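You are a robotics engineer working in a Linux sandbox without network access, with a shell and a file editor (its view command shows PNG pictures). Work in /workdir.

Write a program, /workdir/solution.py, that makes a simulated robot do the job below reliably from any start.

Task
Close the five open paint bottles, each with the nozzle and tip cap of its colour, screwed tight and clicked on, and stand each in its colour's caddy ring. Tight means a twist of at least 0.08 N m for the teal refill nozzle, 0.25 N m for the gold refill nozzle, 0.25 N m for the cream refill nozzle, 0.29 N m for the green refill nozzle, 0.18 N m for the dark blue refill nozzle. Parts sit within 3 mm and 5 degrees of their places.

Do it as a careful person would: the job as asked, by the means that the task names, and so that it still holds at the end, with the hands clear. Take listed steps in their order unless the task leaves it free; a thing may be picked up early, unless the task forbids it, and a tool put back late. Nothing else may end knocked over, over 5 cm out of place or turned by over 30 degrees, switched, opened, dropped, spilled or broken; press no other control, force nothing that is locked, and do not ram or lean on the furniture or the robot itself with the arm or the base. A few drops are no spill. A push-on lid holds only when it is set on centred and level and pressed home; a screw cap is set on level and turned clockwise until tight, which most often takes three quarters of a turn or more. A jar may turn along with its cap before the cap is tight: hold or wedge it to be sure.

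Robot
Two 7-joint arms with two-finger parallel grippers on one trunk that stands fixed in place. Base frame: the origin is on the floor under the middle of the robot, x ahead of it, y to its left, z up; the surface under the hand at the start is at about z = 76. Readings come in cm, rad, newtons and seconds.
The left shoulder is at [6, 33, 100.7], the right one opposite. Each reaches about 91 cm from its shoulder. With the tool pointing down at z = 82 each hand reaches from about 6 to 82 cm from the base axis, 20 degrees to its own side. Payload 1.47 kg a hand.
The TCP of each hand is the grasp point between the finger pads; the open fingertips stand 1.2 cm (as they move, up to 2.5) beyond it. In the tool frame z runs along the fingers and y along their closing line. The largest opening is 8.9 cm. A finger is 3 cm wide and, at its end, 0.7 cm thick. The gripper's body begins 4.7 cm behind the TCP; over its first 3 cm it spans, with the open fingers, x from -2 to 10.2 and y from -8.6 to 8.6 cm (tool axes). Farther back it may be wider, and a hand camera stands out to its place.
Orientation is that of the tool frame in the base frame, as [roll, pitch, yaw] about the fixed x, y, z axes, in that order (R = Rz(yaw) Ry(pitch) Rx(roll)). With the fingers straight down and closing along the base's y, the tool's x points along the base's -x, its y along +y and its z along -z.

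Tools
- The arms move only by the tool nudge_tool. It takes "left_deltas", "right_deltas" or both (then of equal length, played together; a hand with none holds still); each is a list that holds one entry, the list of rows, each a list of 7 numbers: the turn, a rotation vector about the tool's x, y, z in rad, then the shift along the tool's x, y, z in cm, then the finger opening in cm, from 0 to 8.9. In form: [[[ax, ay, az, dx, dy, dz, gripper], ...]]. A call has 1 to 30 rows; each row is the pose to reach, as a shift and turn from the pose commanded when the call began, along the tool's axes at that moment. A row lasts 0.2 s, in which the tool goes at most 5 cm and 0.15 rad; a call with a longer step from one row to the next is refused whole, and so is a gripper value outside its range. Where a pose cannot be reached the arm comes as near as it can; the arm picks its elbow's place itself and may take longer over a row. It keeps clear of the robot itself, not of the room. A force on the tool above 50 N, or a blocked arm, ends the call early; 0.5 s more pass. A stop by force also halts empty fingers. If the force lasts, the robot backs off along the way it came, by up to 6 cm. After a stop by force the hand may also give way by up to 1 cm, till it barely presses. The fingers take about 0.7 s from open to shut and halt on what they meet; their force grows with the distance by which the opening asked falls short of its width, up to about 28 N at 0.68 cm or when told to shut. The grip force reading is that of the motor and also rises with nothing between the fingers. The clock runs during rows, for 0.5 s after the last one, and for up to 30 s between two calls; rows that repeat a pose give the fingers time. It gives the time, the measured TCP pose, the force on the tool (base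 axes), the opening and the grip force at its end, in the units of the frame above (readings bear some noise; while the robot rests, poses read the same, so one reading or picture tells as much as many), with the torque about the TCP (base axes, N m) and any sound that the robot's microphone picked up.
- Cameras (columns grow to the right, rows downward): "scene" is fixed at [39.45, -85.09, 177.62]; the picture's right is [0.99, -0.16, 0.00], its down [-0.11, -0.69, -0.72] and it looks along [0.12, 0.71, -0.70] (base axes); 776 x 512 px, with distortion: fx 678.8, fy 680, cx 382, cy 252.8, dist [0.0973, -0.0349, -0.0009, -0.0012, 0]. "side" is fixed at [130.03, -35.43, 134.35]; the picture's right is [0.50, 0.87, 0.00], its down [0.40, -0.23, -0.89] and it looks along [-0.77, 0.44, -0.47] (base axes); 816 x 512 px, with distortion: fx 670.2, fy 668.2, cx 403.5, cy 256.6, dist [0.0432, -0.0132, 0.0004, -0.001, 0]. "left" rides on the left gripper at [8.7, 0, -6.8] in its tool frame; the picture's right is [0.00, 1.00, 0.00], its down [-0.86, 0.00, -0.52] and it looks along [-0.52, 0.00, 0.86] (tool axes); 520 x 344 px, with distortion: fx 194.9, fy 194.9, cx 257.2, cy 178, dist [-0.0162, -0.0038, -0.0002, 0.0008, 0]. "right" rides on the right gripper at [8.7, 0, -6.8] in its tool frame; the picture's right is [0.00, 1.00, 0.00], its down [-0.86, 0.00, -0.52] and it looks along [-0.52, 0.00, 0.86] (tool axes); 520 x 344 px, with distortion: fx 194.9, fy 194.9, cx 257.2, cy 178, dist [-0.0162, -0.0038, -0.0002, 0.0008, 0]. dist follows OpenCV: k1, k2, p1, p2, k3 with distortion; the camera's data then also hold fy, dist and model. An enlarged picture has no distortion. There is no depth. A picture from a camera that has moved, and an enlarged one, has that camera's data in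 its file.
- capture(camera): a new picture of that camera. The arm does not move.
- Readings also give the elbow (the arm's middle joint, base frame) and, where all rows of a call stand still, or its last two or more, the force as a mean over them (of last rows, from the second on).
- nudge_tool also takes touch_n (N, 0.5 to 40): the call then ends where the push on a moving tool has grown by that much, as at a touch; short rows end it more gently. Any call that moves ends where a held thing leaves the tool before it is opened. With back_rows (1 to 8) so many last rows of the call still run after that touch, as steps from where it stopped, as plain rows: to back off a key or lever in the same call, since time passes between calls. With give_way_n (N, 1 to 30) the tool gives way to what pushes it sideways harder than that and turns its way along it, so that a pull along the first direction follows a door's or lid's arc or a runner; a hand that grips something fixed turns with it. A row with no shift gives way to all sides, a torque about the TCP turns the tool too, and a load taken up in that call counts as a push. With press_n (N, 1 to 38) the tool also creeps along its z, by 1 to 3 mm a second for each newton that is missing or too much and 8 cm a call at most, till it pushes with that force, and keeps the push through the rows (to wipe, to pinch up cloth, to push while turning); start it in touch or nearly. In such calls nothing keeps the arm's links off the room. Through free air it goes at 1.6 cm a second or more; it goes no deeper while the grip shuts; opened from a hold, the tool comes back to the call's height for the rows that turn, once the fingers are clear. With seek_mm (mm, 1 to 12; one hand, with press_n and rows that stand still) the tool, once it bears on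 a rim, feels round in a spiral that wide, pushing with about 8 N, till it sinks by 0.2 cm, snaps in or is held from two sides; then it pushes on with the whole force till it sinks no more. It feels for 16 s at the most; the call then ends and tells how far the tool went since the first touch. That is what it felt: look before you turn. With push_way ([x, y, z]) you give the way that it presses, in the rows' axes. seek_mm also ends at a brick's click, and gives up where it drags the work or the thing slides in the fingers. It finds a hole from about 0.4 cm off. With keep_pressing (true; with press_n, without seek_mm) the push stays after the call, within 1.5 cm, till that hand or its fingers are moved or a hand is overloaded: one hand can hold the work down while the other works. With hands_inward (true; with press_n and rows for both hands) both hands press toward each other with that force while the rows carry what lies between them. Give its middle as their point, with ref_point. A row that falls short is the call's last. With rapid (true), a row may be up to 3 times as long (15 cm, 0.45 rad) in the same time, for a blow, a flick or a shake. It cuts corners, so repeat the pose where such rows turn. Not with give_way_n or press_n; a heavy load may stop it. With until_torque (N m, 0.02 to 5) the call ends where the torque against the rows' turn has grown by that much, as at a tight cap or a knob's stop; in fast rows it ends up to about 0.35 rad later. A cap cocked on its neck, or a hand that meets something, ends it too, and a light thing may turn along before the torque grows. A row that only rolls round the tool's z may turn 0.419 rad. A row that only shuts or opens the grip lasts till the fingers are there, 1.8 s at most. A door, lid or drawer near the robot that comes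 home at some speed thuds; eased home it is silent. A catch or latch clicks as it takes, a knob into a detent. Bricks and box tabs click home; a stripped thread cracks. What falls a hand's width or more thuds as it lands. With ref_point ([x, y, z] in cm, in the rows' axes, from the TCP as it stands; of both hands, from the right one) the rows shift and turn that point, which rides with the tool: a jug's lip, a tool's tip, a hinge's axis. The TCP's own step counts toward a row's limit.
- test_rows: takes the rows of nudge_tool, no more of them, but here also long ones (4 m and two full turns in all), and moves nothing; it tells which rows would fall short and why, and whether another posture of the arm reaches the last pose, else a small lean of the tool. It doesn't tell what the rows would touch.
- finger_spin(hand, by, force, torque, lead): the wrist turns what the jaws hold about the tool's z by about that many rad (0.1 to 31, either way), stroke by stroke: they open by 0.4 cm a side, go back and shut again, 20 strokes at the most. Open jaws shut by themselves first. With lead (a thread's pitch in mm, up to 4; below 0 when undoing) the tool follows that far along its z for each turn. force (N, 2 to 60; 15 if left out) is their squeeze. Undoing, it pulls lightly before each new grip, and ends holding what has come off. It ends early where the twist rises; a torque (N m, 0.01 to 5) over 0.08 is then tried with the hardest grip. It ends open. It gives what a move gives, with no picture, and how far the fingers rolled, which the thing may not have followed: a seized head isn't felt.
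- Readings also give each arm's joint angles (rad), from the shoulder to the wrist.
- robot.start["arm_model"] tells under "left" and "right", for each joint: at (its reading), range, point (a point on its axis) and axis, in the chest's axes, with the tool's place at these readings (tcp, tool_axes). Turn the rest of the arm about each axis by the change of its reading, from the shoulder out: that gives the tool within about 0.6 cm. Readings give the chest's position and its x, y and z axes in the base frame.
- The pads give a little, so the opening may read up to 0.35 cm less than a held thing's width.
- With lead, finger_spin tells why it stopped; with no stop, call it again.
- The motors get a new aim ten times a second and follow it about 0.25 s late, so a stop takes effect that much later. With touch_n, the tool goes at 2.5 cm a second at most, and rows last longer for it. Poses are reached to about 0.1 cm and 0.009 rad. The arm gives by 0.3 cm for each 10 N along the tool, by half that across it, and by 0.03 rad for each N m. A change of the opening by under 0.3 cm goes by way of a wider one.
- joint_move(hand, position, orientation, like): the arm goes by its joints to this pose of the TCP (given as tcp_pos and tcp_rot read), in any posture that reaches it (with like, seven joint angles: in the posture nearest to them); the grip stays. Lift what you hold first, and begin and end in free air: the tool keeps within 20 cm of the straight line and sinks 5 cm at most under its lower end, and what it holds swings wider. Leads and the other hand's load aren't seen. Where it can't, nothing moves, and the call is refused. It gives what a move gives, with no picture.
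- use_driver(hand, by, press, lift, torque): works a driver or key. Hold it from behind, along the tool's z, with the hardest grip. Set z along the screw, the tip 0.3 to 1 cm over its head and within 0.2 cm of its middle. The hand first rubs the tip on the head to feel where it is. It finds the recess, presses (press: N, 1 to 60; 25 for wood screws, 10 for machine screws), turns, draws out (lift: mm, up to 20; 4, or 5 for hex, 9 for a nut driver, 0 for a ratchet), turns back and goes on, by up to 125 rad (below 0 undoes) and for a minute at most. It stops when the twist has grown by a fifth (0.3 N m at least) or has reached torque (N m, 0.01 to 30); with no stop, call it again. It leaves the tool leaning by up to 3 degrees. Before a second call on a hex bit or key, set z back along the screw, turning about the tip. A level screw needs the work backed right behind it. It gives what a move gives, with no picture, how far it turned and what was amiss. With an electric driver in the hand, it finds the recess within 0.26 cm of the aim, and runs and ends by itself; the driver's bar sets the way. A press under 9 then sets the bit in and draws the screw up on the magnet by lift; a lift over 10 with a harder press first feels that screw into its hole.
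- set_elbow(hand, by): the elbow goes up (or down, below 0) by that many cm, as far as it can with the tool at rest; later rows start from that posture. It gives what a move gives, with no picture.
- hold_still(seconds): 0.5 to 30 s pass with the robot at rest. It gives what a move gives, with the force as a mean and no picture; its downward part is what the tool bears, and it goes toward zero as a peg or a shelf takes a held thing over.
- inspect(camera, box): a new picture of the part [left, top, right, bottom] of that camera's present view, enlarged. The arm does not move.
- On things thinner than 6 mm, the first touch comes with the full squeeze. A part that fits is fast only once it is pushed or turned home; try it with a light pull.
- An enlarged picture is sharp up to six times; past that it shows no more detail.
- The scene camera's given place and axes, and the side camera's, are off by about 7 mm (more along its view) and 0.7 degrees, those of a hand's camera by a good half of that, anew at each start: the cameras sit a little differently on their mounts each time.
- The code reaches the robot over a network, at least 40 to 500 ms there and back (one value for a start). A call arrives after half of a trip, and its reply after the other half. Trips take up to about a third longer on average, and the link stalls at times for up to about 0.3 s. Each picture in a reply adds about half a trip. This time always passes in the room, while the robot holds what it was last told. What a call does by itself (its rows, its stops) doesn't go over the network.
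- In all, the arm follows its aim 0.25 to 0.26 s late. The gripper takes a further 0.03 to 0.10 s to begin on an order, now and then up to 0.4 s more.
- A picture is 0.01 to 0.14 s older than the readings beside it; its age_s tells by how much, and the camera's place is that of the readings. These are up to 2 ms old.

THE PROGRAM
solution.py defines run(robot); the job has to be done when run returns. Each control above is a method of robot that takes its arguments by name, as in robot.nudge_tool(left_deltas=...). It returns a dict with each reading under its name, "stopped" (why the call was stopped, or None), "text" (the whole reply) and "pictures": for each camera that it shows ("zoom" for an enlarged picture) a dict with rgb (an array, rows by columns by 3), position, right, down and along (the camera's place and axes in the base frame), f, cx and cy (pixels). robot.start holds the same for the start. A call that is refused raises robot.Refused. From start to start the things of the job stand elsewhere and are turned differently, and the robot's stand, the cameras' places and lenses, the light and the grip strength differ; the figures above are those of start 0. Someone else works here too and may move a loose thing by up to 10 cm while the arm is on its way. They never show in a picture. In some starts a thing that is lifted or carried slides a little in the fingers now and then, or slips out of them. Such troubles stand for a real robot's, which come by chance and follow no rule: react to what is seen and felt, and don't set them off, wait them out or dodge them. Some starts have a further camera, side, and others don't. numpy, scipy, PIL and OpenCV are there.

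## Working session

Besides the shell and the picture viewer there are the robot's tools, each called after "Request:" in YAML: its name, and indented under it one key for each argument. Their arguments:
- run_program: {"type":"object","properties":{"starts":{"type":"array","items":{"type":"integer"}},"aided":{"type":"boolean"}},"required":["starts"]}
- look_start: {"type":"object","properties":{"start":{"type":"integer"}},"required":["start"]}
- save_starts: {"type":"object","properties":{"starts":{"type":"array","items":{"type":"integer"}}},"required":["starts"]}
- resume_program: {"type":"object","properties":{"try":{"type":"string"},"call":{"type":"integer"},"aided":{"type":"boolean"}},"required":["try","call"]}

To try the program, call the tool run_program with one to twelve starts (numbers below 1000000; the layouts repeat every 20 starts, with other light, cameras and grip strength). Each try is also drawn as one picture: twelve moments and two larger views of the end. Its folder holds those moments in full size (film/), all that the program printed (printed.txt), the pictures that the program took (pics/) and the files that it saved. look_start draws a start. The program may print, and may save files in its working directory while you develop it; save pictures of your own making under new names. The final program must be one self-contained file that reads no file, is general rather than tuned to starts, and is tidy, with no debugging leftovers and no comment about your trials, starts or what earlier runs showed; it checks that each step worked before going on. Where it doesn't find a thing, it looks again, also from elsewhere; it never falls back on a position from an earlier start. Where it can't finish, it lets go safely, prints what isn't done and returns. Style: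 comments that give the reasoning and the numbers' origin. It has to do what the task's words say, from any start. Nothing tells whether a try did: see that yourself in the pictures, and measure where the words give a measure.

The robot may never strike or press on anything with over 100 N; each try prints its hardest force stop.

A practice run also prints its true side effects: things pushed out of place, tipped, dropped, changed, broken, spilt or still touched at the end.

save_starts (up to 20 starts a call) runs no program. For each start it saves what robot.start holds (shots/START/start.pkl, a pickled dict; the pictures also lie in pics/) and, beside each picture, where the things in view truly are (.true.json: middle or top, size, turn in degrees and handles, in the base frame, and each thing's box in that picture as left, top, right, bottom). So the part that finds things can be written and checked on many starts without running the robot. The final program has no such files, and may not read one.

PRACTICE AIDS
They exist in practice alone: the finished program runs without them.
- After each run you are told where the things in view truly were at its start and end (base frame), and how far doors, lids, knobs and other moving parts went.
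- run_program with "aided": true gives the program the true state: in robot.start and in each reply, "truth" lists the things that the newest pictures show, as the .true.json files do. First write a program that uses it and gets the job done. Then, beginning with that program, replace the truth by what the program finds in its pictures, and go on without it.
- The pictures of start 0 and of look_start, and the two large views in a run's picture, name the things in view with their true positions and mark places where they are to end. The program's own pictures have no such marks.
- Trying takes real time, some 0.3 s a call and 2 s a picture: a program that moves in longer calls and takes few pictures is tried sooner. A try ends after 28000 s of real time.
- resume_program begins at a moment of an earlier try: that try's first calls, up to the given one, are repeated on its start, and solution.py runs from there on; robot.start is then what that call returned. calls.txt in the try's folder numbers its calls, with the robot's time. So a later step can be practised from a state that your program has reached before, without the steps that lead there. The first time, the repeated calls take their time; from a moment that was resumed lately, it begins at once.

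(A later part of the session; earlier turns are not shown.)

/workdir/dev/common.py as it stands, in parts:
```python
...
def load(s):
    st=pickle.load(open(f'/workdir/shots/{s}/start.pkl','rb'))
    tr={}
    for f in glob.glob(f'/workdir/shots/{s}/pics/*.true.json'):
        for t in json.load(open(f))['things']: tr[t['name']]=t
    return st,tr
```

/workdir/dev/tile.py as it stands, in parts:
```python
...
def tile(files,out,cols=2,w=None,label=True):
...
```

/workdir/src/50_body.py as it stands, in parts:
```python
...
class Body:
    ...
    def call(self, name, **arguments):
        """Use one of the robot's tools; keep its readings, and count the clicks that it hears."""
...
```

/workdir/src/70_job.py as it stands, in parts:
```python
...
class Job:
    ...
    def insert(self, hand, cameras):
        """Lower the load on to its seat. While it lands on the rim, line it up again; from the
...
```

```bash
cd /workdir && cat src/45_world.py; cat dev/dbg.py; cat dev/build.py
```

```text
# ---------------------------------------------------------------- what is where

# How far a guessed pose may be off: shift and turn along x, y and z.
STANDING = [1, 1, .05, .001, .001, .001]
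LYING = [1.5, 1.5, .05, .02, .02, .4]
LEANING = [.6, .6, .4, .2, .2, .2]
# Least rating at which a thing counts as seen: above the 0.2 that stray edges give, and highest for
# a cap, whose short outline many things fit.
SEEN = {'bottle': .22, 'nozzle': .25, 'cap': .45, 'ring': .25}
# Levels of belief, in units of that rating.
SURE, LIKELY = 1.3, .5


class World:
    """The things of the job, the surfaces they stand on, and all else that the arms must not touch."""
    # Where the map of clutter begins.
    CORNER = np.array([0, -100, TABLE])

    def __init__(self):
        self.things = {(kind, colour): Thing(kind, colour, [0, 0, 0]) for kind in SEEN for colour in COLOURS}
        # Ghosts are places where a thing was sought in vain.
        self.lost, self.ghosts = set(self.things.values()), []
        self.mat = self.strip = self.base = self.board = self.samples = self.pegs = self.clutter = None

    @property
    def floors(self):
        return [box for box in (self.mat, self.strip, self.base) if box]

    @property
    def walls(self):
        return [box for box in (self.board, self.samples) if box]

    def loose(self, without=()):
        """The things whose place is known and that no hand carries."""
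        return [thing for thing in self.things.values()
                if not thing.hand and thing not in self.lost and thing not in without]

    def put(self, thing, pose):
        thing.foot, thing.axis, thing.hand = pose.foot, pose.axis, None
        self.lost.discard(thing)

    def join(self, bottle, part, height):
        """From now on the part is one with the bottle."""
        bottle.parts[part.kind] = height
        del self.things[part.kind, part.colour]

    def seat(self, thing):
        """What a thing is to go on or in, and its pose there; None while that is not ready for it."""
        onto = self.things['ring' if thing.kind == 'bottle' else 'bottle', thing.colour]
        ready = onto in self.loose() and (thing.kind != 'cap' or 'nozzle' in onto.parts)
        return (onto, thing.copy(onto.at(SEATS[thing.kind][0]), onto.axis)) if ready else None

    def seated(self, thing):
        """Whether a thing is on or in its seat, as near as a single measurement tells."""
        if thing not in self.loose() or not self.seat(thing):
            return False
        goal = self.seat(thing)[1]
        off = thing.foot - goal.foot
        if thing.kind == 'nozzle':
            # It may be anywhere along the thread.
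            off[2] -= np.clip(off[2], SCREWED - SEATS['nozzle'][0], 0)
        # A bottle within 9 mm of its ring's middle can only be inside it.
        return norm(off) < (.9 if thing.kind == 'bottle' else .5) and norm(thing.axis - goal.axis) < .15

    def steady(self, bottle):
        """Whether a bottle stands upright with its whole foot on one level."""
        return bottle.tilt < 2 and not np.ptp(self.support(bottle.foot + 1.8 * heading(TURNS)))

    def balls(self, without=()):
        return np.concatenate([NO_BALLS] + [thing.balls() for thing in self.loose(without)])

    def support(self, X):
        """The height of the surface under points."""
        return np.max([TABLE + 0 * X[..., 0]] + [np.where(box.inset(X) > 0, box.top, TABLE) for box in self.floors], 0)

    def resting(self, thing, middle, yaw=None):
        """Poses at rest under a point: standing, or lying with the top toward `yaw`. Near the edge of
        a floor there is one for each level."""
        shape = thing.shape
        tilt = 0. if yaw is None else shape.lying
        axis = np.sin(tilt) * heading(yaw or 0.) + np.cos(tilt) * UP
        x, y, _ = middle - axis * shape.height / 2
        levels = sorted(set(self.support(middle + 1.2 * heading(np.arange(8) * np.pi / 4))))
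        rise = np.max(shape.outline @ [np.sin(tilt), -np.cos(tilt)])
        return [thing.copy([x, y, z + rise], axis) for z in levels]

    def anchored(self, thing):
        """A copy of a thing: as it was gripped, or exactly upright on its floor, if it is held or stands.
        Measurements start from this, or their errors would add up."""
        if thing.hand:
            return thing.gripped.copy()
        for pose in self.resting(thing, thing.middle):
            if thing.tilt < 2 and (abs(pose.foot[2] - thing.foot[2]) < .35 or thing.kind == 'ring'):
                return pose
        return thing.copy()

    def room(self, balls, without=(), extra=()):
        """Least distance of each group of spheres from the floors, and (up to 4 cm) from everything else."""
        X, r = balls[..., :3].reshape(-1, 3), balls[..., 3].ravel()
        bottom = X[:, 2] - r
        floor, rest = bottom - TABLE, np.full(len(r), 4.)
        for box, gap in [(box, floor) for box in self.floors] + [(box, rest) for box in self.walls]:
            near = np.flatnonzero(bottom < box.top + 4)
            gap[near] = np.minimum(gap[near], box.distance(X[near]) - r[near])
        x, y, z = np.float32(X.T)
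        reach = np.float32(r + 4)
        for thing in [*self.loose(without), *extra] + [self.pegs] * bool(self.pegs):
            centre, size = thing.bounds()
            centre = np.float32(centre)
            squared = (x - centre[0]) ** 2 + (y - centre[1]) ** 2 + (z - centre[2]) ** 2
            near = np.flatnonzero(squared < (reach + size) ** 2)
            if len(near):
                rest[near] = np.minimum(rest[near], thing.distance(X[near]) - r[near])
        if self.clutter is not None:
            cells = np.clip(np.int32(X - self.CORNER + .5), 0, np.array(self.clutter.shape) - 1)
            rest = np.minimum(rest, self.clutter[tuple(cells.T)] - r)
        return floor.reshape(balls.shape[:-1]).min(-1), rest.reshape(balls.shape[:-1]).min(-1)

    def set_floors(self, top):
        """Find the mat, and the strip on it with its five pegs, 4.5 cm apart and 1.3 cm high."""
        self.mat = top.mat()
        self.strip = self.mat and top.strip(lambda X: (self.mat.inset(X) > 0) & (self.base.inset(X) < -1))
        if self.strip:
            feet = self.strip.middle + np.outer(np.arange(-9, 10, 4.5), self.strip.axes[:, 0])
            self.pegs = Balls(np.array([(*foot[:2], self.strip.top + h, .35) for foot in feet for h in (.35, 1.)]))

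    def set_base(self):
        """The caddy's base plate, 31 by 7.6 cm, lies under the row of rings."""
        feet = np.array([self.things['ring', colour].foot for colour in COLOURS])
        x, y, _ = feet[-1] - feet[0]
        self.base = upright_box(feet.mean(0), np.arctan2(y, x), 31, 7.6, TABLE - 1, TABLE + MAT + CADDY_BASE)

    def set_samples(self, points):
        """Five finished bottles lie side by side on the board, 1 cm or more behind its edge. A box of
        their size leaves the hand more room at that edge than the scattered stereo points would."""
        board = self.board
        on = points[(board.inset(points) > 1) & (np.abs(points[:, 2] - board.top - 3.5) < 1.5)]
        if len(on) > 300:
            across = np.median((on - board.middle) @ board.axes[:, 1])
            middle = board.middle + board.axes @ [-5, across, board.half[2] + 2.25]
            self.samples = Box(middle, board.axes, (18, 27, 4.5), .25)

    def set_clutter(self, points):
        """Keep the stereo points that belong to nothing known, as a map of distances in 1 cm cells."""
        known = [thing.distance(points) for thing in self.loose()] + [box.distance(points) for box in self.walls]
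        points = points[(np.min(known, 0) > 2.5) & (points[:, 0] > 22)]
        counts = np.histogramdd(points - self.CORNER + .5, [np.arange(n + 1) for n in (120, 200, 60)])[0]
        # Mismatches give lone points; real edges give dozens within a cell's neighbourhood.
        solid = (counts > 0) & (27 * ndimage.uniform_filter(counts, 3) > 8)
        # Specks that stand alone are mismatches too: the edges of a cup or a box fill many more cells.
        groups = ndimage.label(ndimage.binary_dilation(solid, iterations=2))[0]
        solid &= np.bincount(groups[solid], minlength=groups.max() + 1)[groups] > 20
        # A point is good to about 1 cm.
        self.clutter = np.float32(ndimage.distance_transform_edt(~solid) - 1) if solid.any() else None

    def best_views(self, views, place, count):
        others = self.balls()
        others = others[norm(others[:, :3] - place) > 6]
        views = [view for view in views if view.shows(place[None], others)[0]]
        return sorted(views, key=lambda view: norm(view.origin - place) / view.f)[:count]

    def belief(self, pose, views, thing):
        """A pose's rating in units of the least that counts as seen. It is less if little of it is in
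        sight, if the thing was sought there in vain before or was last seen far from there, and
        nothing if it is inside something else."""
        score, share = rate(pose, views, self.balls([thing]))
        sound = pose.kind == 'ring' or self.room(pose.balls())[0] > -.55 and all(
            other.distance(pose.middle) > 0 or other.kind != 'ring' and pose.middle[2] > TABLE + 11
            for other in self.loose([thing]))
        failures = sum(ghost is thing and norm(place - pose.middle) < 1.5 for ghost, place in self.ghosts)
        far = thing.foot.any() and norm((pose.foot - thing.foot)[:2]) > 30
        return sound * .7 ** (failures + far) * score / SEEN[pose.kind] * share / (share + 1)

    def refine(self, thing, guess, views):
        """The belief in the best pose near a guess, and that pose. One at rest is preferred to a free one."""
        others, free, reach = self.balls([thing]), guess.copy(), .3 + .3 * thing.shape.radius
        views = self.best_views(views, guess.middle, 10)
        for _ in range(2):
            fit([free], views, reach, LEANING, others)
        rated = [(.85 * self.belief(free, views, thing), free)]
        yaw, doubt = (None, STANDING) if free.tilt < 45 else (np.arctan2(free.axis[1], free.axis[0]), LYING)
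        for pose in self.resting(thing, free.middle, yaw):
            fit([pose], views, reach, doubt, others)
            rated.append((self.belief(pose, views, thing), pose))
        return max(rated, key=lambda pair: pair[0])

    def search(self, thing, top, thorough):
        """The belief in the best pose of a lost thing, and that pose: where it was, on its seat, or
        where the top view suggests."""
        def allowed(places):
            # A bottle smears its colour over its surroundings, so these are searched last.
            taken = [other.distance(places) - (2.5 if other.kind == 'bottle' and not thorough else .6)
                     for other in self.loose()]
            return np.min(taken + [6 - box.inset(places) for box in self.walls], 0) > 0

        others, seat = self.balls(), self.seat(thing)
        known = [thing] * bool(thing.foot.any()) + ([seat[1]] if seat else [])
        found = [(0, None)] + [self.refine(thing, pose, top.views) for pose in known]
        yaws = [None, *np.radians(np.arange(0, 360, 30))] if thorough else [None]
        # What the top view shows of a lying nozzle is its collar, 1 cm from its middle.
        offset = 1. * (thing.kind == 'nozzle')
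        for place in top.guesses(thing.kind, thing.colour, allowed)[:14 if thorough else 4]:
            if max(belief for belief, _ in found) > SURE:
                break
            views = self.best_views(top.views, place + UP * thing.shape.height / 4, 4)
            poses = [pose for yaw in yaws
                     for pose in self.resting(thing, place if yaw is None else place + offset * heading(yaw), yaw)]
            for pose in poses:
                fit([pose], views, .45 + .4 * pose.shape.radius, LYING if pose.tilt > 45 else STANDING, others)
            poses.sort(key=lambda pose: -rate(pose, views, others)[0])
            found += [self.refine(thing, pose, top.views) for pose in poses[:1 + 2 * thorough]]
        return max(found, key=lambda pair: pair[0])
# ======== DEV ONLY: logging
import pickle, time, traceback, os
np.set_printoptions(precision=2, suppress=True, linewidth=200)
_LOG = open('log.txt', 'w'); _S = dict(n=0, t=0, truth={}, m=0, t0=time.time(), depth=0, job=None)
_TN = {'bottle': ' refill bottle', 'nozzle': ' refill nozzle', 'cap': ' tip cap'}
def _log(*a): print(' ' * _S['depth'] + ' '.join(map(str, a)), file=_LOG, flush=True)
_call = Body.call
def _dcall(self, name, **k):
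    _S['n'] += 1
    if _S['n'] > _MAXCALLS: raise KeyboardInterrupt('too many calls')
    try: r = _call(self, name, **k)
    except Trouble as e:
        _S['n'] -= 1; _log('REFUSED', name, e, k if name == 'joint_move' else '', self.posture(k.get('hand', 'left'))); raise
    for t in r.get('truth') or []: _S['truth'][t['name']] = dict(t, n=_S['n'])
    if name == 'inspect': return r
    _S['last'] = r
    h = k.get('hand') or ('left' if 'left_deltas' in k else 'right')
    rows = k.get(h + '_deltas'); opts = {a: b for a, b in k.items() if not a.endswith('deltas') and name == 'nudge_tool'}
    extra = [l for l in r['text'].split('\n') if l and not l.startswith(('left', 'right', 'chest', 't:', 'stopped'))]
    _log(f"#{_S['n']} t{r['t']:.0f} {name[:5]} {h[0]}", f'{len(rows[0])}r {np.array(rows[0][-1])}' if rows else '', opts or '', '->', np.array(r[h + '_tcp_pos']), 'F', r[h + '_contact_force'], 'T', r[h + '_torque'][2],
         'g', r[h + '_finger_gap'], 'q7', r[h + '_joint angles'][6], (r['stopped'] or '')[:90], ' | '.join(extra)[:260] if extra and ('reach' in r['text'] or 'heard' in r['text']) else '')
    return r
Body.call = _dcall
_rows = Body.rows
def _drows(self, hand, rows, **o):
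    p, R = self.commanded[hand]; rows = np.asarray(rows, float); r = _rows(self, hand, rows, **o)
    e = self.pose(hand)[0] - p - R @ rows[-1, 3:]
    if norm(e) > .22: _log('  #   off commanded', e)
    return r
Body.rows = _drows
def _err(thing, view=None):
    T = _S['truth'].get(thing.colour + _TN.get(thing.kind, '?'))
    if not T: return ''
    t = _S['job'].body.held(thing.hand) if thing.hand else thing
    return f"err {t.middle - T['centre']} tilt {t.tilt:.1f}/{T['tilt']} age {_S['n'] - T['n']}"
def _draw(view, things, others):
    im = view.rgb.copy(); eye = view.camera()[0]
    for t in things:
        t = view.place(t)[0]; X, a, b = t.contour(eye); ok = view.shows(X + .05 * a, others)
        for x, o, bb in zip(view.pixels(X), ok, b):
            if np.abs(x).max() < 5000: cv2.circle(im, tuple(np.int32(x + .5).tolist()), 1, ((255, 0, 255) if bb else (255, 0, 0)) if o else (0, 0, 255), -1)
    return cv2.resize(im, (520, 344))
def _pack(views):
    out = []
    for v in views:
        w = View.__new__(View); w.__dict__.update(v.__dict__); w.rgb = cv2.imencode('.jpg', v.rgb, [1, 96])[1]; out.append(_plain(w))
    return out
def _plain(o):
    if isinstance(o, (list, tuple)): return [_plain(a) for a in o]
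    if isinstance(o, Thing): return dict(_c='Thing', **{k: _plain(v) for k, v in o.__dict__.items() if k != 'shape'})
    if isinstance(o, (View, Box, PoseError, Balls)): return dict(_c=type(o).__name__, **{k: _plain(v) for k, v in o.__dict__.items()})
    return o
_measure = Eyes.measure
def _dmeasure(self, things, views, *a, **k):
    _S['m'] += 1; before = [t.copy() for t in things]; others = self.world.balls(things)
    rec = dict(n=_S['n'], things=_plain(list(things)), views=_pack(views), a=a, k=k, others=others, truth=dict(_S['truth']))
    try: return _measure(self, things, views, *a, **k)
    finally:
        for t, b in zip(things, before):
            _log(f"M{_S['m']} {t} moved {t.middle - b.middle} turn {np.degrees(norm(t.axis - b.axis)):.1f} rate", ' '.join('%.2f/%.1f' % rate(t, [v], others, [o for o in things if o is not t]) for v in views), _err(t))
        os.makedirs('m', exist_ok=True); rec['after'] = _plain([t.copy() for t in things]); pickle.dump(rec, open(f"m/{_S['m']:03d}.pkl", 'wb'))
        cv2.imwrite(f"m/{_S['m']:03d}.jpg", np.hstack([_draw(v, things, others) for v in views[:2]])[..., ::-1])
Eyes.measure = _dmeasure
def _world(w):
    return dict(things={k: _plain(t) for k, t in w.things.items()}, lost=[k for k, t in w.things.items() if t in w.lost], clutter=None if w.clutter is None else np.float16(w.clutter),
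                **{k: _plain(getattr(w, k)) for k in ('mat', 'strip', 'base', 'board', 'pegs', 'samples')})
_locate = Eyes.locate
def _dlocate(self, views, triples, least):
    t0 = time.process_time()
    pickle.dump(dict(views=_pack(views), triples=[_pack(t) for t in triples], world=_world(self.world), truth=dict(_S['truth'])), open(f"survey{_S['n']}.pkl", 'wb'))
    try: return _locate(self, views, triples, least)
    finally:
        w = self.world; _log('LOCATE cpu %.0f' % (time.process_time() - t0), 'mounts', [m.value * [1, 1, 1, 57, 57, 57] for m in self.mounts.values()])
        pickle.dump(dict(_world(w), mounts=[m.value for m in self.mounts.values()]), open(f"world{_S['n']}.pkl", 'wb'))
        for t in w.things.values():
            _log('  ', t, 'LOST' if t in w.lost else f'{t.foot} b {w.belief(t, w.best_views(views, t.middle, 10), t):.2f} ' + _err(t))
Eyes.locate = _dlocate
def _wrap(cls, name):
    f = getattr(cls, name)
    def g(self, *a, **k):
        _log(f'> {name}', *[x for x in a if isinstance(x, (str, Thing, int, float))], '(%.0f)' % (time.time() - _S['t0'])); _S['depth'] += 1
        try:
            r = f(self, *a, **k)
            if isinstance(r, Grasp): _log('grasp', r.hand, 'cost %.1f lean %.0f dip %.0f h %.1f' % (r.cost, np.degrees(np.arctan2(r.held.axis[0], -r.held.axis[2])), np.degrees(np.arccos(-r.R[2, 2].clip(-1, 1))), -r.held.foot @ r.held.axis))
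            return r
        except Exception as e:
            if not hasattr(e, 'seen'): e.seen = 1; _log('TROUBLE', e if isinstance(e, Trouble) else traceback.format_exc())
            raise
        finally: _S['depth'] -= 1
    setattr(cls, name, g)
for _n in 'review examine insert make_room press_again park survey watch clasp take back_out let_go carry set_down shift line_up fit_on press tighten screw do recover rescue'.split():
    if hasattr(Job, _n): _wrap(Job, _n)
_init = Job.__init__
def _dinit(self, robot):
    _init(self, robot); _S['job'] = self
Job.__init__ = _dinit
if _MAXTROUBLE:
    _recover = Job.recover
    def _drecover(self):
        _S['rec'] = _S.get('rec', 0) + 1
        if _S['rec'] > _MAXTROUBLE: raise KeyboardInterrupt('too much trouble')
        return _recover(self)
    Job.recover = _drecover
_run = run
def run(robot):
    try: _run(robot)
    except KeyboardInterrupt as e: print('ABORT', e)
    except Exception: _log(traceback.format_exc()); print(traceback.format_exc()[-600:])
    print('calls', _S['n'], 'real %.0f' % (time.time() - _S['t0']), 'cpu %.0f' % time.process_time())
# python dev/build.py            -> final program
# python dev/build.py MAXCALLS MAXTROUBLE [extra.py] -> with dev logging
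import sys,glob
parts=[open(p).read().rstrip('\n')+'\n' for p in sorted(glob.glob('/workdir/src/*.py'))]
if len(sys.argv)>1:
    parts.append(f'_MAXCALLS, _MAXTROUBLE = {sys.argv[1]}, {sys.argv[2]}\n'+open('/workdir/dev/dbg.py').read())
    parts+=[open(p).read() for p in sys.argv[3:]]
open('/workdir/solution.py','w').write('\n\n'.join(parts))
```

```bash
cd /workdir && awk '$2>1090 && $2<1420 {printf "%s:%s:%s ", $1,$2,substr($4,1,3)}' runs/018_start510/calls.txt; echo; ls runs/018_start510/pics | sed -n '1,10p'; cat runs/018_start510/printed.txt
```

```text
564:1091.2:nud 565:1092.5:nud 566:1092.7:ins 567:1094.7:nud 568:1095.7:nud 569:1097.0:nud 570:1102.6:nud 571:1103.8:joi 572:1103.9:ins 573:1104.0:ins 574:1106.0:joi 575:1106.1:ins 576:1106.2:ins 577:1106.4:ins 578:1107.6:nud 579:1107.7:ins 580:1109.0:nud 581:1109.1:ins 582:1111.2:joi 583:1111.2:ins 584:1111.4:ins 585:1113.3:joi 586:1113.4:ins 587:1113.5:ins 588:1114.9:joi 589:1115.0:ins 590:1115.2:ins 591:1115.3:ins 592:1116.7:nud 593:1116.8:ins 594:1118.0:nud 595:1118.1:ins 596:1121.4:joi 597:1121.5:ins 598:1121.6:ins 599:1126.8:joi 600:1126.9:ins 601:1127.0:ins 602:1128.2:joi 603:1128.3:ins 604:1128.4:ins 605:1128.6:ins 606:1129.8:nud 607:1129.9:ins 608:1131.2:nud 609:1131.2:ins 610:1135.2:nud 611:1137.5:joi 612:1138.8:joi 613:1138.9:ins 614:1139.1:ins 615:1141.0:joi 616:1141.1:ins 617:1141.2:ins 618:1141.4:ins 619:1142.7:nud 620:1142.7:ins 621:1144.2:nud 622:1144.2:ins 623:1146.5:joi 624:1146.6:ins 625:1146.7:ins 626:1148.5:joi 627:1148.6:ins 628:1148.7:ins 629:1151.2:joi 630:1151.3:ins 631:1151.5:ins 632:1151.6:ins 633:1153.6:nud 634:1153.7:ins 635:1155.1:nud 636:1155.3:ins 637:1158.6:joi 638:1158.7:ins 639:1158.8:ins 640:1161.9:joi 641:1164.9:joi 642:1165.0:ins 643:1165.1:ins 644:1166.8:joi 645:1166.9:ins 646:1167.1:ins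 647:1167.2:ins 648:1168.5:nud 649:1168.5:ins 650:1169.8:nud 651:1169.9:ins 652:1173.9:nud 653:1176.2:joi 654:1207.2:nud 655:1213.9:nud 656:1214.0:ins 657:1215.1:nud 658:1219.0:nud 659:1220.0:nud 660:1221.6:nud 661:1223.6:nud 662:1223.7:ins 663:1225.9:nud 664:1231.7:nud 665:1233.3:nud 666:1239.0:nud 667:1239.1:ins 668:1239.3:ins 669:1241.0:nud 670:1241.1:ins 671:1241.2:ins 672:1242.5:nud 673:1247.1:nud 674:1250.9:nud 675:1252.3:nud 676:1253.8:nud 677:1255.7:nud 678:1257.6:nud 679:1262.8:nud 680:1268.0:nud 681:1273.7:nud 682:1275.8:nud 683:1281.3:nud 684:1281.4:ins 685:1282.5:nud 686:1286.3:nud 687:1287.5:nud 688:1289.1:nud 689:1290.5:nud 690:1290.5:ins 691:1293.5:nud 692:1296.3:nud 693:1298.3:nud 694:1304.6:nud 695:1304.7:ins 696:1304.9:ins 697:1306.6:nud 698:1306.7:ins 699:1306.8:ins 700:1308.2:nud 701:1311.0:nud 702:1314.3:nud 703:1315.6:nud 704:1318.9:nud 705:1319.0:ins 706:1319.1:ins 707:1321.2:nud 708:1326.0:nud 709:1332.1:nud 710:1334.4:nud 711:1338.2:joi 712:1339.6:nud 713:1339.7:ins 714:1340.8:nud 715:1344.6:nud 716:1346.5:nud 717:1348.1:nud 718:1349.4:nud 719:1349.5:ins 720:1353.5:nud 721:1354.9:nud 722:1356.2:nud 723:1358.4:nud 724:1359.9:joi 725:1361.5:joi 726:1363.7:joi 727:1365.1:joi 728:1365.2:ins 729:1365.3:ins 730:1367.2:joi 731:1367.3:ins 732:1367.5:ins 733:1367.7:ins 734:1368.9:nud 735:1369.1:ins 736:1370.3:nud 737:1370.4:ins 738:1372.6:joi 739:1372.7:ins 740:1372.9:ins 741:1374.7:joi 742:1374.8:ins 743:1375.0:ins 744:1377.5:joi 745:1377.6:ins 746:1377.7:ins 747:1377.9:ins 748:1379.9:nud 749:1380.0:ins 750:1381.2:nud 751:1381.3:ins 752:1384.6:joi 753:1384.7:ins 754:1384.8:ins 755:1387.9:joi 756:1390.8:joi 757:1391.0:ins 758:1391.1:ins 759:1392.3:joi 760:1392.4:ins 761:1392.5:ins 762:1392.6:ins 763:1393.9:nud 764:1394.0:ins 765:1395.2:nud 766:1395.3:ins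 767:1399.3:nud 768:1401.0:joi 769:1402.1:joi 770:1402.2:ins 771:1402.3:ins 772:1404.3:joi 773:1404.4:ins 774:1404.5:ins 775:1404.7:ins 776:1405.9:nud 777:1406.0:ins 778:1407.4:nud 779:1407.5:ins 780:1409.7:joi 781:1409.9:ins 782:1410.0:ins 783:1411.9:joi 784:1412.0:ins 785:1412.2:ins 786:1413.8:joi 787:1413.9:ins 788:1414.0:ins 789:1414.2:ins 790:1415.4:nud 791:1415.5:ins 792:1416.9:nud 793:1417.0:ins 
000_left.json
000_left.png
000_right.json
000_right.png
000_scene.json
000_scene.png
000_side.json
000_side.png
007_zoom.json
007_zoom.png
dark blue: the dark blue cap is the other way round.
gold: the gold cap slipped in the fingers.
cream: the cream bottle slipped in the fingers.
cream: the cream bottle cannot be moved.
cream: the cream bottle cannot be moved.
cream: the cream bottle cannot be moved.
cream: the cream bottle cannot be moved.
cream: the cream bottle cannot be moved.
cream: the cream bottle has not been found.
cream: the cream bottle cannot be moved.
Not done: the cream bottle is not in its ring; the cream nozzle is not screwed on; the cream cap is not clicked on.
```

```bash
cd /workdir && ls runs/018_start510/pics | grep png | awk -F_ '$1>=330' | head -50 | tr '\n' ' '; cat dev/tile.py; grep -c inspect runs/018_start510/calls.txt; awk '$4=="inspect"{n++; if($1>=700 && $1<=735) print $1, n}' runs/018_start510/calls.txt; cat runs/018_start510/pics/007_zoom.json
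```

```text
1000_zoom.png 1001_zoom.png 1003_zoom.png 1005_zoom.png 1007_zoom.png 1008_zoom.png 1010_zoom.png 1011_zoom.png 1013_zoom.png 1014_zoom.png 1015_zoom.png 1017_zoom.png 1019_zoom.png 1021_zoom.png 1022_zoom.png 1024_zoom.png 1025_zoom.png 1027_zoom.png 1028_zoom.png 1029_zoom.png 1031_zoom.png 1033_zoom.png 1038_zoom.png 1039_zoom.png 1041_zoom.png 1042_zoom.png 1043_zoom.png 1045_zoom.png 1047_zoom.png 1049_zoom.png 1050_zoom.png 1052_zoom.png 1053_zoom.png 1055_zoom.png 1056_zoom.png 1057_zoom.png 1059_zoom.png 1061_zoom.png 1063_zoom.png 1064_zoom.png 1067_zoom.png 1068_zoom.png 1070_zoom.png 1071_zoom.png 1072_zoom.png 1074_zoom.png 1076_zoom.png 1080_zoom.png 1081_zoom.png 1083_zoom.png import sys, numpy as np
from PIL import Image, ImageDraw
def tile(files,out,cols=2,w=None,label=True):
    ims=[Image.open(f).convert('RGB') if isinstance(f,str) else Image.fromarray(f) for f in files]
    if w: ims=[i.resize((w,int(i.height*w/i.width)),Image.LANCZOS) for i in ims]
    W=max(i.width for i in ims); H=max(i.height for i in ims)
    o=Image.new('RGB',(W*cols,H*((len(ims)+cols-1)//cols)))
    for k,i in enumerate(ims):
        o.paste(i,(k%cols*W,k//cols*H))
        if label and isinstance(files[k],str): ImageDraw.Draw(o).text((k%cols*W+3,k//cols*H+3),files[k].split('/')[-1],fill=(255,0,0))
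    o.save(out)
if __name__=='__main__':
    tile(sys.argv[4:],sys.argv[1],int(sys.argv[2]),int(sys.argv[3]) or None)
571
705 218
706 219
713 220
719 221
728 222
729 223
731 224
732 225
733 226
735 227
{"position": [33.7, 34.01, 119.84], "right": [-0.0009, -1.0, -0.0017], "down": [-0.9603, 0.0004, 0.279], "along": [-0.279, 0.0019, -0.9603], "f": 337.1, "cx": 441.3, "cy": 332.0, "age_s": 0.038}
```

```bash
cd /workdir/runs/018_start510 && python ../../dev/tile.py /tmp/a.png 3 520 pics/713_zoom.png pics/719_zoom.png film/09_1375s.png pics/729_zoom.png pics/731_zoom.png pics/739_zoom.png; python - <<'E'
import json
for n in (713,719): print(json.load(open(f'pics/{n}_zoom.json')))
E
```

```text
Traceback (most recent call last):
  File "/workdir/runs/018_start510/../../dev/tile.py", line 13, in <module>
    tile(sys.argv[4:],sys.argv[1],int(sys.argv[2]),int(sys.argv[3]) or None)
    ~~~~^^^^^^^^^^^^^^^^^^^^^^^^^^^^^^^^^^^^^^^^^^^^^^^^^^^^^^^^^^^^^^^^^^^^
  File "/workdir/runs/018_start510/../../dev/tile.py", line 4, in tile
    ims=[Image.open(f).convert('RGB') if isinstance(f,str) else Image.fromarray(f) for f in files]
         ~~~~~~~~~~^^^
FileNotFoundError: [Errno 2] No such file or directory: 'pics/713_zoom.png'
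Traceback (most recent call last):
  File "<stdin>", line 2, in <module>
FileNotFoundError: [Errno 2] No such file or directory: 'pics/713_zoom.json'
```

View /tmp/a.png

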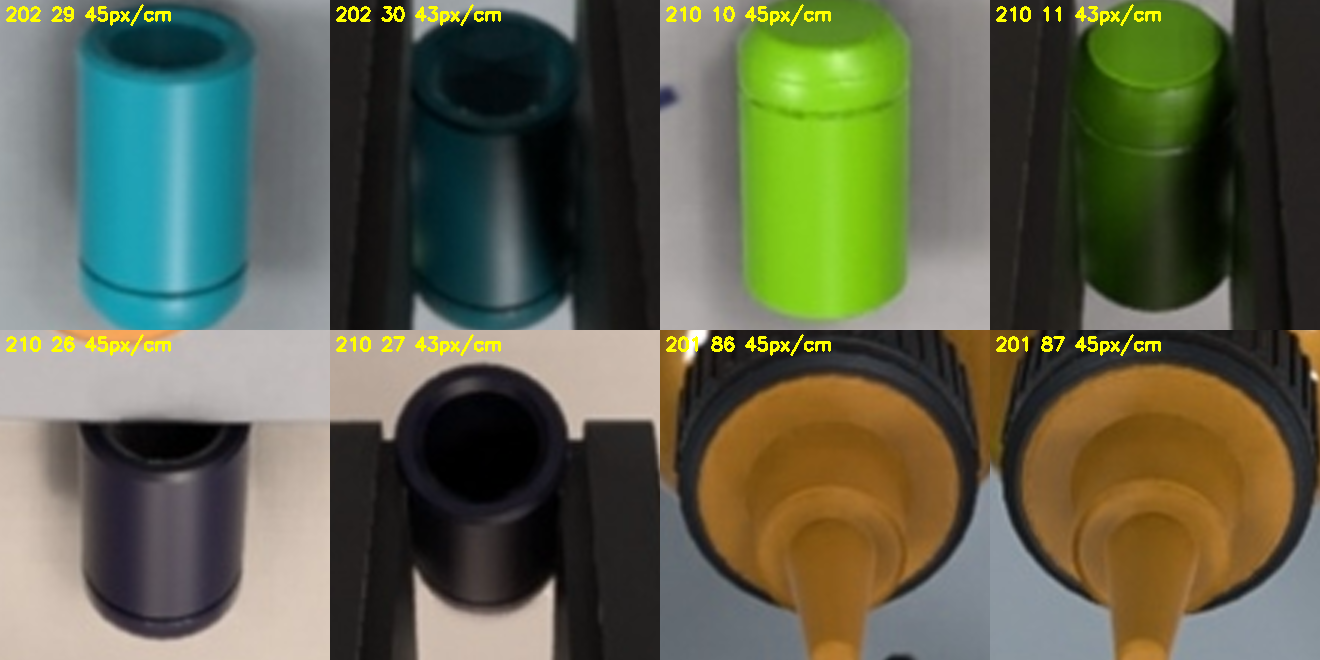

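```bash
cd /workdir/runs/018_start510 && ls pics | grep png | sort -n | awk -F_ '$1>=695 && $1<=760 {printf "%s ", $1}'; ls pics | grep png | sort -n | head -12 | tr '\n' ' '
```

```text
696 697 699 700 701 703 705 711 717 723 724 726 727 740 746 752 753 755 756 000_left.png 000_right.png 000_scene.png 000_side.png 007_zoom.png 008_zoom.png 010_zoom.png 011_zoom.png 012_zoom.png 014_zoom.png 017_zoom.png 019_zoom.png 
```

```bash
cd /workdir && cat > dev/pic.py <<'E'
# python dev/pic.py RUNDIR call... -> /tmp/a.png (pictures of these inspect calls)
import sys,glob,json,os
sys.path.insert(0,'/workdir/dev')
from tile import tile
d=sys.argv[1]
calls=[int(l.split()[0]) for l in open(d+'/calls.txt') if l.split()[3]=='inspect']
pics=sorted(glob.glob(d+'/pics/*_zoom.png'),key=lambda p:int(os.path.basename(p).split('_')[0]))
m=dict(zip(calls,pics)); fs=[m[int(a)] if a.isdigit() else d+'/'+a for a in sys.argv[2:]]
for a,f in zip(sys.argv[2:],fs):
    if a.isdigit(): j=json.load(open(f[:-3]+'json')); print(a,os.path.basename(f),j['position'],j['along'],j['right'])
tile(fs,'/tmp/a.png',3,480)
E
python dev/pic.py runs/018_start510 713 719 film/09_1375s.png 729 731 739
```

```text
713 770_zoom.png [58.77, 31.09, 97.06] [0.7227, 0.0013, -0.6911] [-0.0006, 1.0, 0.0013]
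719 776_zoom.png [60.33, 31.11, 91.95] [0.7234, 0.0011, -0.6905] [-0.0007, 1.0, 0.0011]
729 786_zoom.png [33.9, 31.57, 119.83] [-0.2763, 0.0018, -0.9611] [0.0022, -1.0, -0.0025]
731 788_zoom.png [36.54, 6.37, 121.81] [0.1526, -0.0115, -0.9883] [-0.086, -0.9963, -0.0016]
739 796_zoom.png [59.15, 7.83, 117.27] [-0.5578, -0.1345, -0.819] [0.2583, -0.9659, -0.0173]
```

View /tmp/a.png

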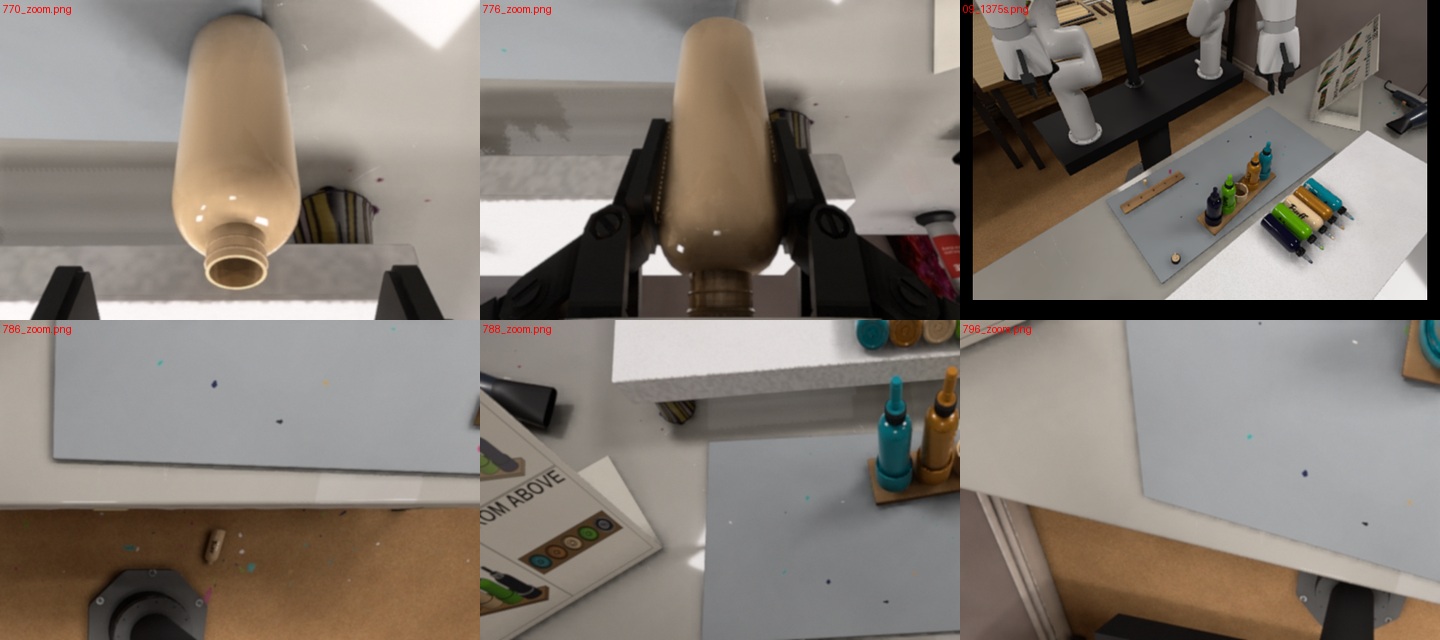

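```bash
cd /workdir && awk '$2<420 {printf "%s:%s:%s ", $1,$2,substr($4,1,3)}' runs/018_start515/calls.txt | cut -c1400-6000
```

```text
oi 115:175.3:nud 116:175.4:ins 117:176.6:nud 118:180.6:nud 119:182.6:nud 120:183.8:nud 121:188.3:nud 122:188.4:ins 123:191.0:nud 124:191.2:ins 125:194.8:nud 126:195.8:nud 127:200.3:nud 128:201.8:nud 129:205.4:nud 130:206.5:nud 131:211.0:nud 132:212.1:nud 133:213.1:nud 134:214.2:nud 135:215.2:nud 136:216.3:nud 137:217.3:nud 138:218.4:nud 139:219.4:nud 140:221.0:nud 141:221.2:ins 142:223.3:nud 143:223.4:ins 144:228.2:nud 145:229.2:nud 146:231.9:nud 147:234.3:nud 148:239.5:nud 149:245.0:nud 150:247.4:nud 151:248.6:joi 152:251.2:nud 153:255.5:nud 154:255.6:ins 155:256.8:nud 156:260.7:nud 157:261.9:nud 158:263.6:nud 159:265.6:nud 160:265.8:ins 161:270.0:nud 162:271.1:nud 163:272.5:nud 164:275.1:nud 165:278.9:nud 166:280.2:joi 167:280.4:ins 168:280.6:ins 169:282.7:joi 170:282.8:ins 171:283.0:ins 172:283.2:ins 173:284.6:nud 174:284.7:ins 175:286.0:nud 176:286.2:ins 177:288.3:joi 178:288.5:ins 179:288.8:ins 180:290.8:joi 181:290.9:ins 182:291.1:ins 183:292.8:joi 184:292.9:ins 185:293.1:ins 186:293.4:ins 187:294.7:nud 188:294.8:ins 189:296.2:nud 190:296.3:ins 191:299.7:joi 192:299.8:ins 193:300.0:ins 194:305.3:joi 195:305.4:ins 196:305.6:ins 197:306.9:joi 198:307.0:ins 199:307.2:ins 200:307.4:ins 201:308.8:nud 202:308.9:ins 203:310.3:nud 204:310.4:ins 205:314.6:nud 206:316.9:joi 207:318.2:joi 208:318.4:ins 209:318.6:ins 210:320.8:joi 211:320.9:ins 212:321.1:ins 213:321.4:ins 214:322.7:nud 215:322.9:ins 216:324.3:nud 217:324.4:ins 218:326.6:joi 219:326.9:ins 220:327.1:ins 221:329.0:joi 222:329.1:ins 223:329.3:ins 224:331.2:joi 225:331.4:ins 226:331.6:ins 227:331.8:ins 228:333.4:nud 229:333.5:ins 230:334.8:nud 231:335.0:ins 232:338.3:joi 233:338.5:ins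 234:338.7:ins 235:342.0:joi 236:345.1:joi 237:345.2:ins 238:345.4:ins 239:347.3:joi 240:347.4:ins 241:347.7:ins 242:347.9:ins 243:349.2:nud 244:349.3:ins 245:350.7:nud 246:350.8:ins 247:355.1:nud 248:357.4:joi 249:388.8:joi 250:388.9:ins 251:389.1:ins 252:391.1:joi 253:391.3:ins 254:391.7:ins 255:392.0:ins 256:393.3:nud 257:393.5:ins 258:394.8:nud 259:394.9:ins 260:397.4:joi 261:397.5:ins 262:397.8:ins 263:399.8:joi 264:399.9:ins 265:400.1:ins 266:401.9:joi 267:402.1:ins 268:402.3:ins 269:402.5:ins 270:404.0:nud 271:404.1:ins 272:405.7:nud 273:406.0:ins 274:409.3:joi 275:409.5:ins 276:409.7:ins 277:412.8:joi 278:415.9:joi 279:416.0:ins 280:416.3:ins 281:417.6:joi 282:417.7:ins 283:417.9:ins 284:418.1:ins 285:419.4:nud 286:419.6:ins 
```

View /workdir/runs/018_start515/film.png

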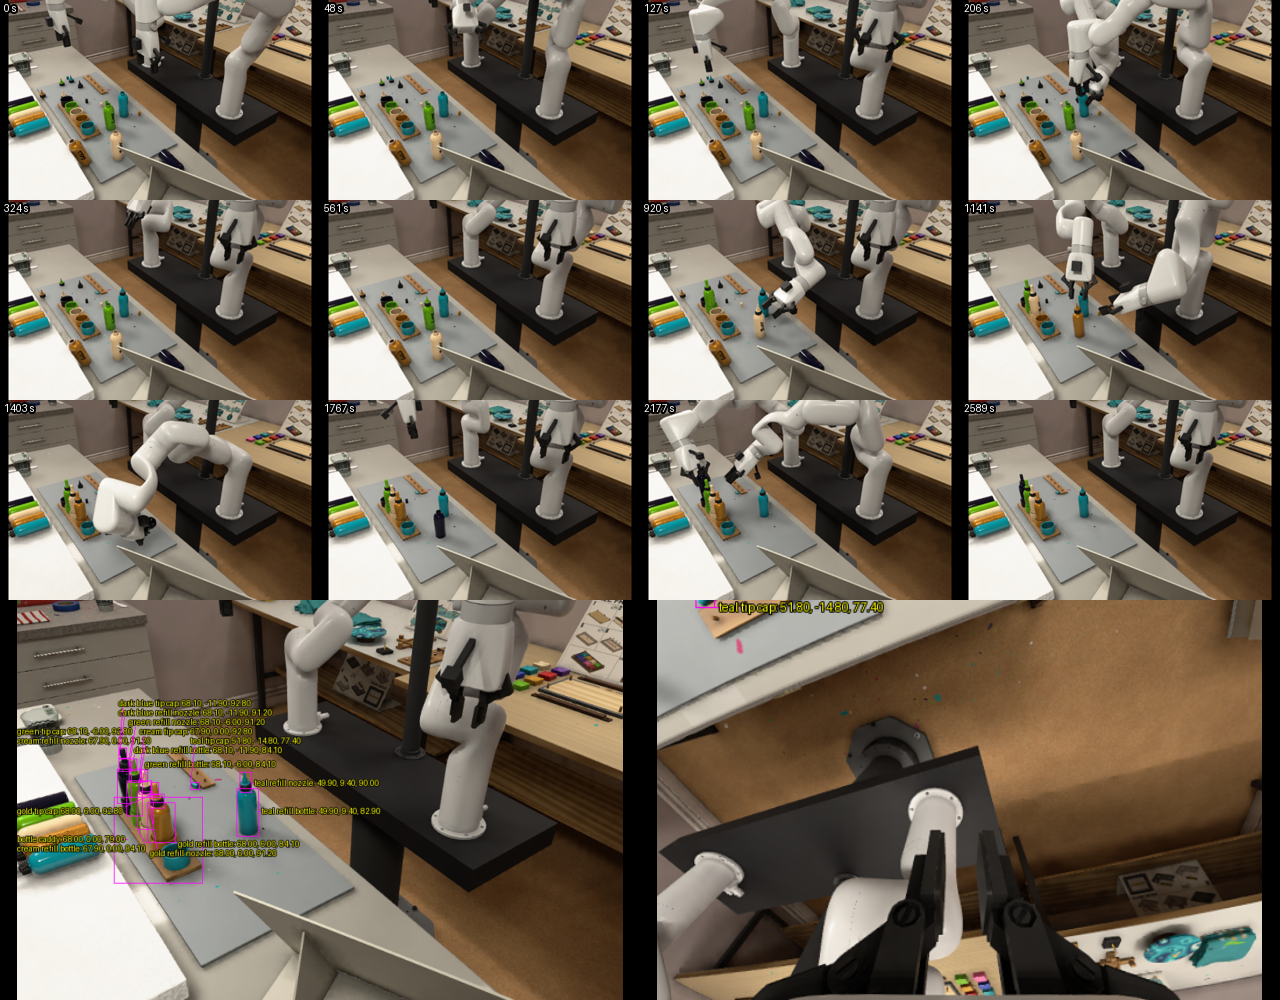

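```bash
cd /workdir && python - <<'E'
import glob,json,os
d='runs/018_start515'
calls=[(int(l.split()[0]),l.split()[1]) for l in open(d+'/calls.txt') if l.split()[3]=='inspect']
pics=sorted(glob.glob(d+'/pics/*_zoom.png'),key=lambda p:int(os.path.basename(p).split('_')[0]))
for (c,t),p in zip(calls,pics):
    j=json.load(open(p[:-3]+'json'))
    if j['position'][2]<100 and (c>1000 and float(t)>2180 or 150<c<165): print(c,t,j['position'],j['along'],j['f'])
E
```

```text
154 255.6 [58.22, -44.35, 96.09] [-0.0005, 0.2773, -0.9608] 886.9
160 265.8 [58.25, -45.54, 92.48] [-0.0007, 0.2774, -0.9608] 576.1
1243 2181.5 [45.57, -5.81, 88.26] [0.9561, -0.2518, -0.1497] 376.8
1250 2193.9 [45.57, -5.81, 88.26] [0.9561, -0.2519, -0.1497] 426.2
1258 2216.5 [42.01, -24.81, 88.66] [-0.7571, -0.4371, -0.4855] 841.2
1345 2331.4 [43.75, -35.24, 88.17] [-0.8767, 0.0001, -0.4809] 834.3
1433 2451.0 [35.0, -18.86, 88.15] [-0.2282, -0.8463, -0.4815] 834.3
1520 2573.0 [54.35, -6.02, 93.95] [-0.0887, -0.5575, -0.8254] 848.9
```

```bash
cd /workdir && python dev/pic.py runs/018_start515 154 160 1258 1345 1433 1520
```

```text
154 181_zoom.png [58.22, -44.35, 96.09] [-0.0005, 0.2773, -0.9608] [-1.0, 0.0003, 0.0006]
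160 188_zoom.png [58.25, -45.54, 92.48] [-0.0007, 0.2774, -0.9608] [-1.0, -0.0009, 0.0005]
1258 1323_zoom.png [42.01, -24.81, 88.66] [-0.7571, -0.4371, -0.4855] [0.5006, -0.8656, -0.0014]
1345 1411_zoom.png [43.75, -35.24, 88.17] [-0.8767, 0.0001, -0.4809] [0.0005, -1.0, -0.0013]
1433 1500_zoom.png [35.0, -18.86, 88.15] [-0.2282, -0.8463, -0.4815] [0.9654, -0.2607, 0.0008]
1520 1587_zoom.png [54.35, -6.02, 93.95] [-0.0887, -0.5575, -0.8254] [0.9389, 0.2301, -0.2563]
```

View /tmp/a.png

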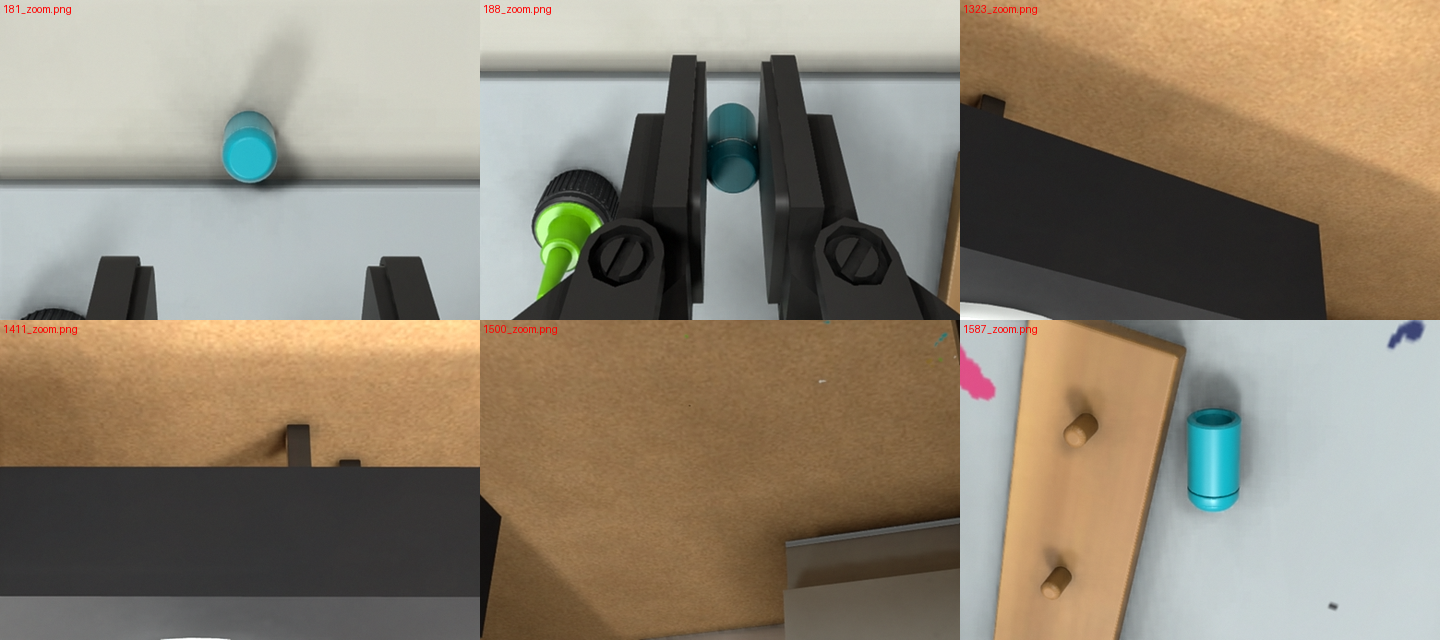

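```bash
cd /workdir && cp solution.py /workdir/dev/final_v1.py && cat > solution.py <<'E'
def run(robot):
    print(robot.start['text'][:1200])
    for i in range(14):
        r = robot.capture(camera='side' if i % 2 == 0 else 'scene')
        print(r.get('t'), [(t['centre'], t.get('tilt')) for t in r.get('truth') or [] if t['name'] == 'cream refill bottle'])
        if i > 5: robot.hold_still(seconds=.5)
E
```

```text
(no output)
```

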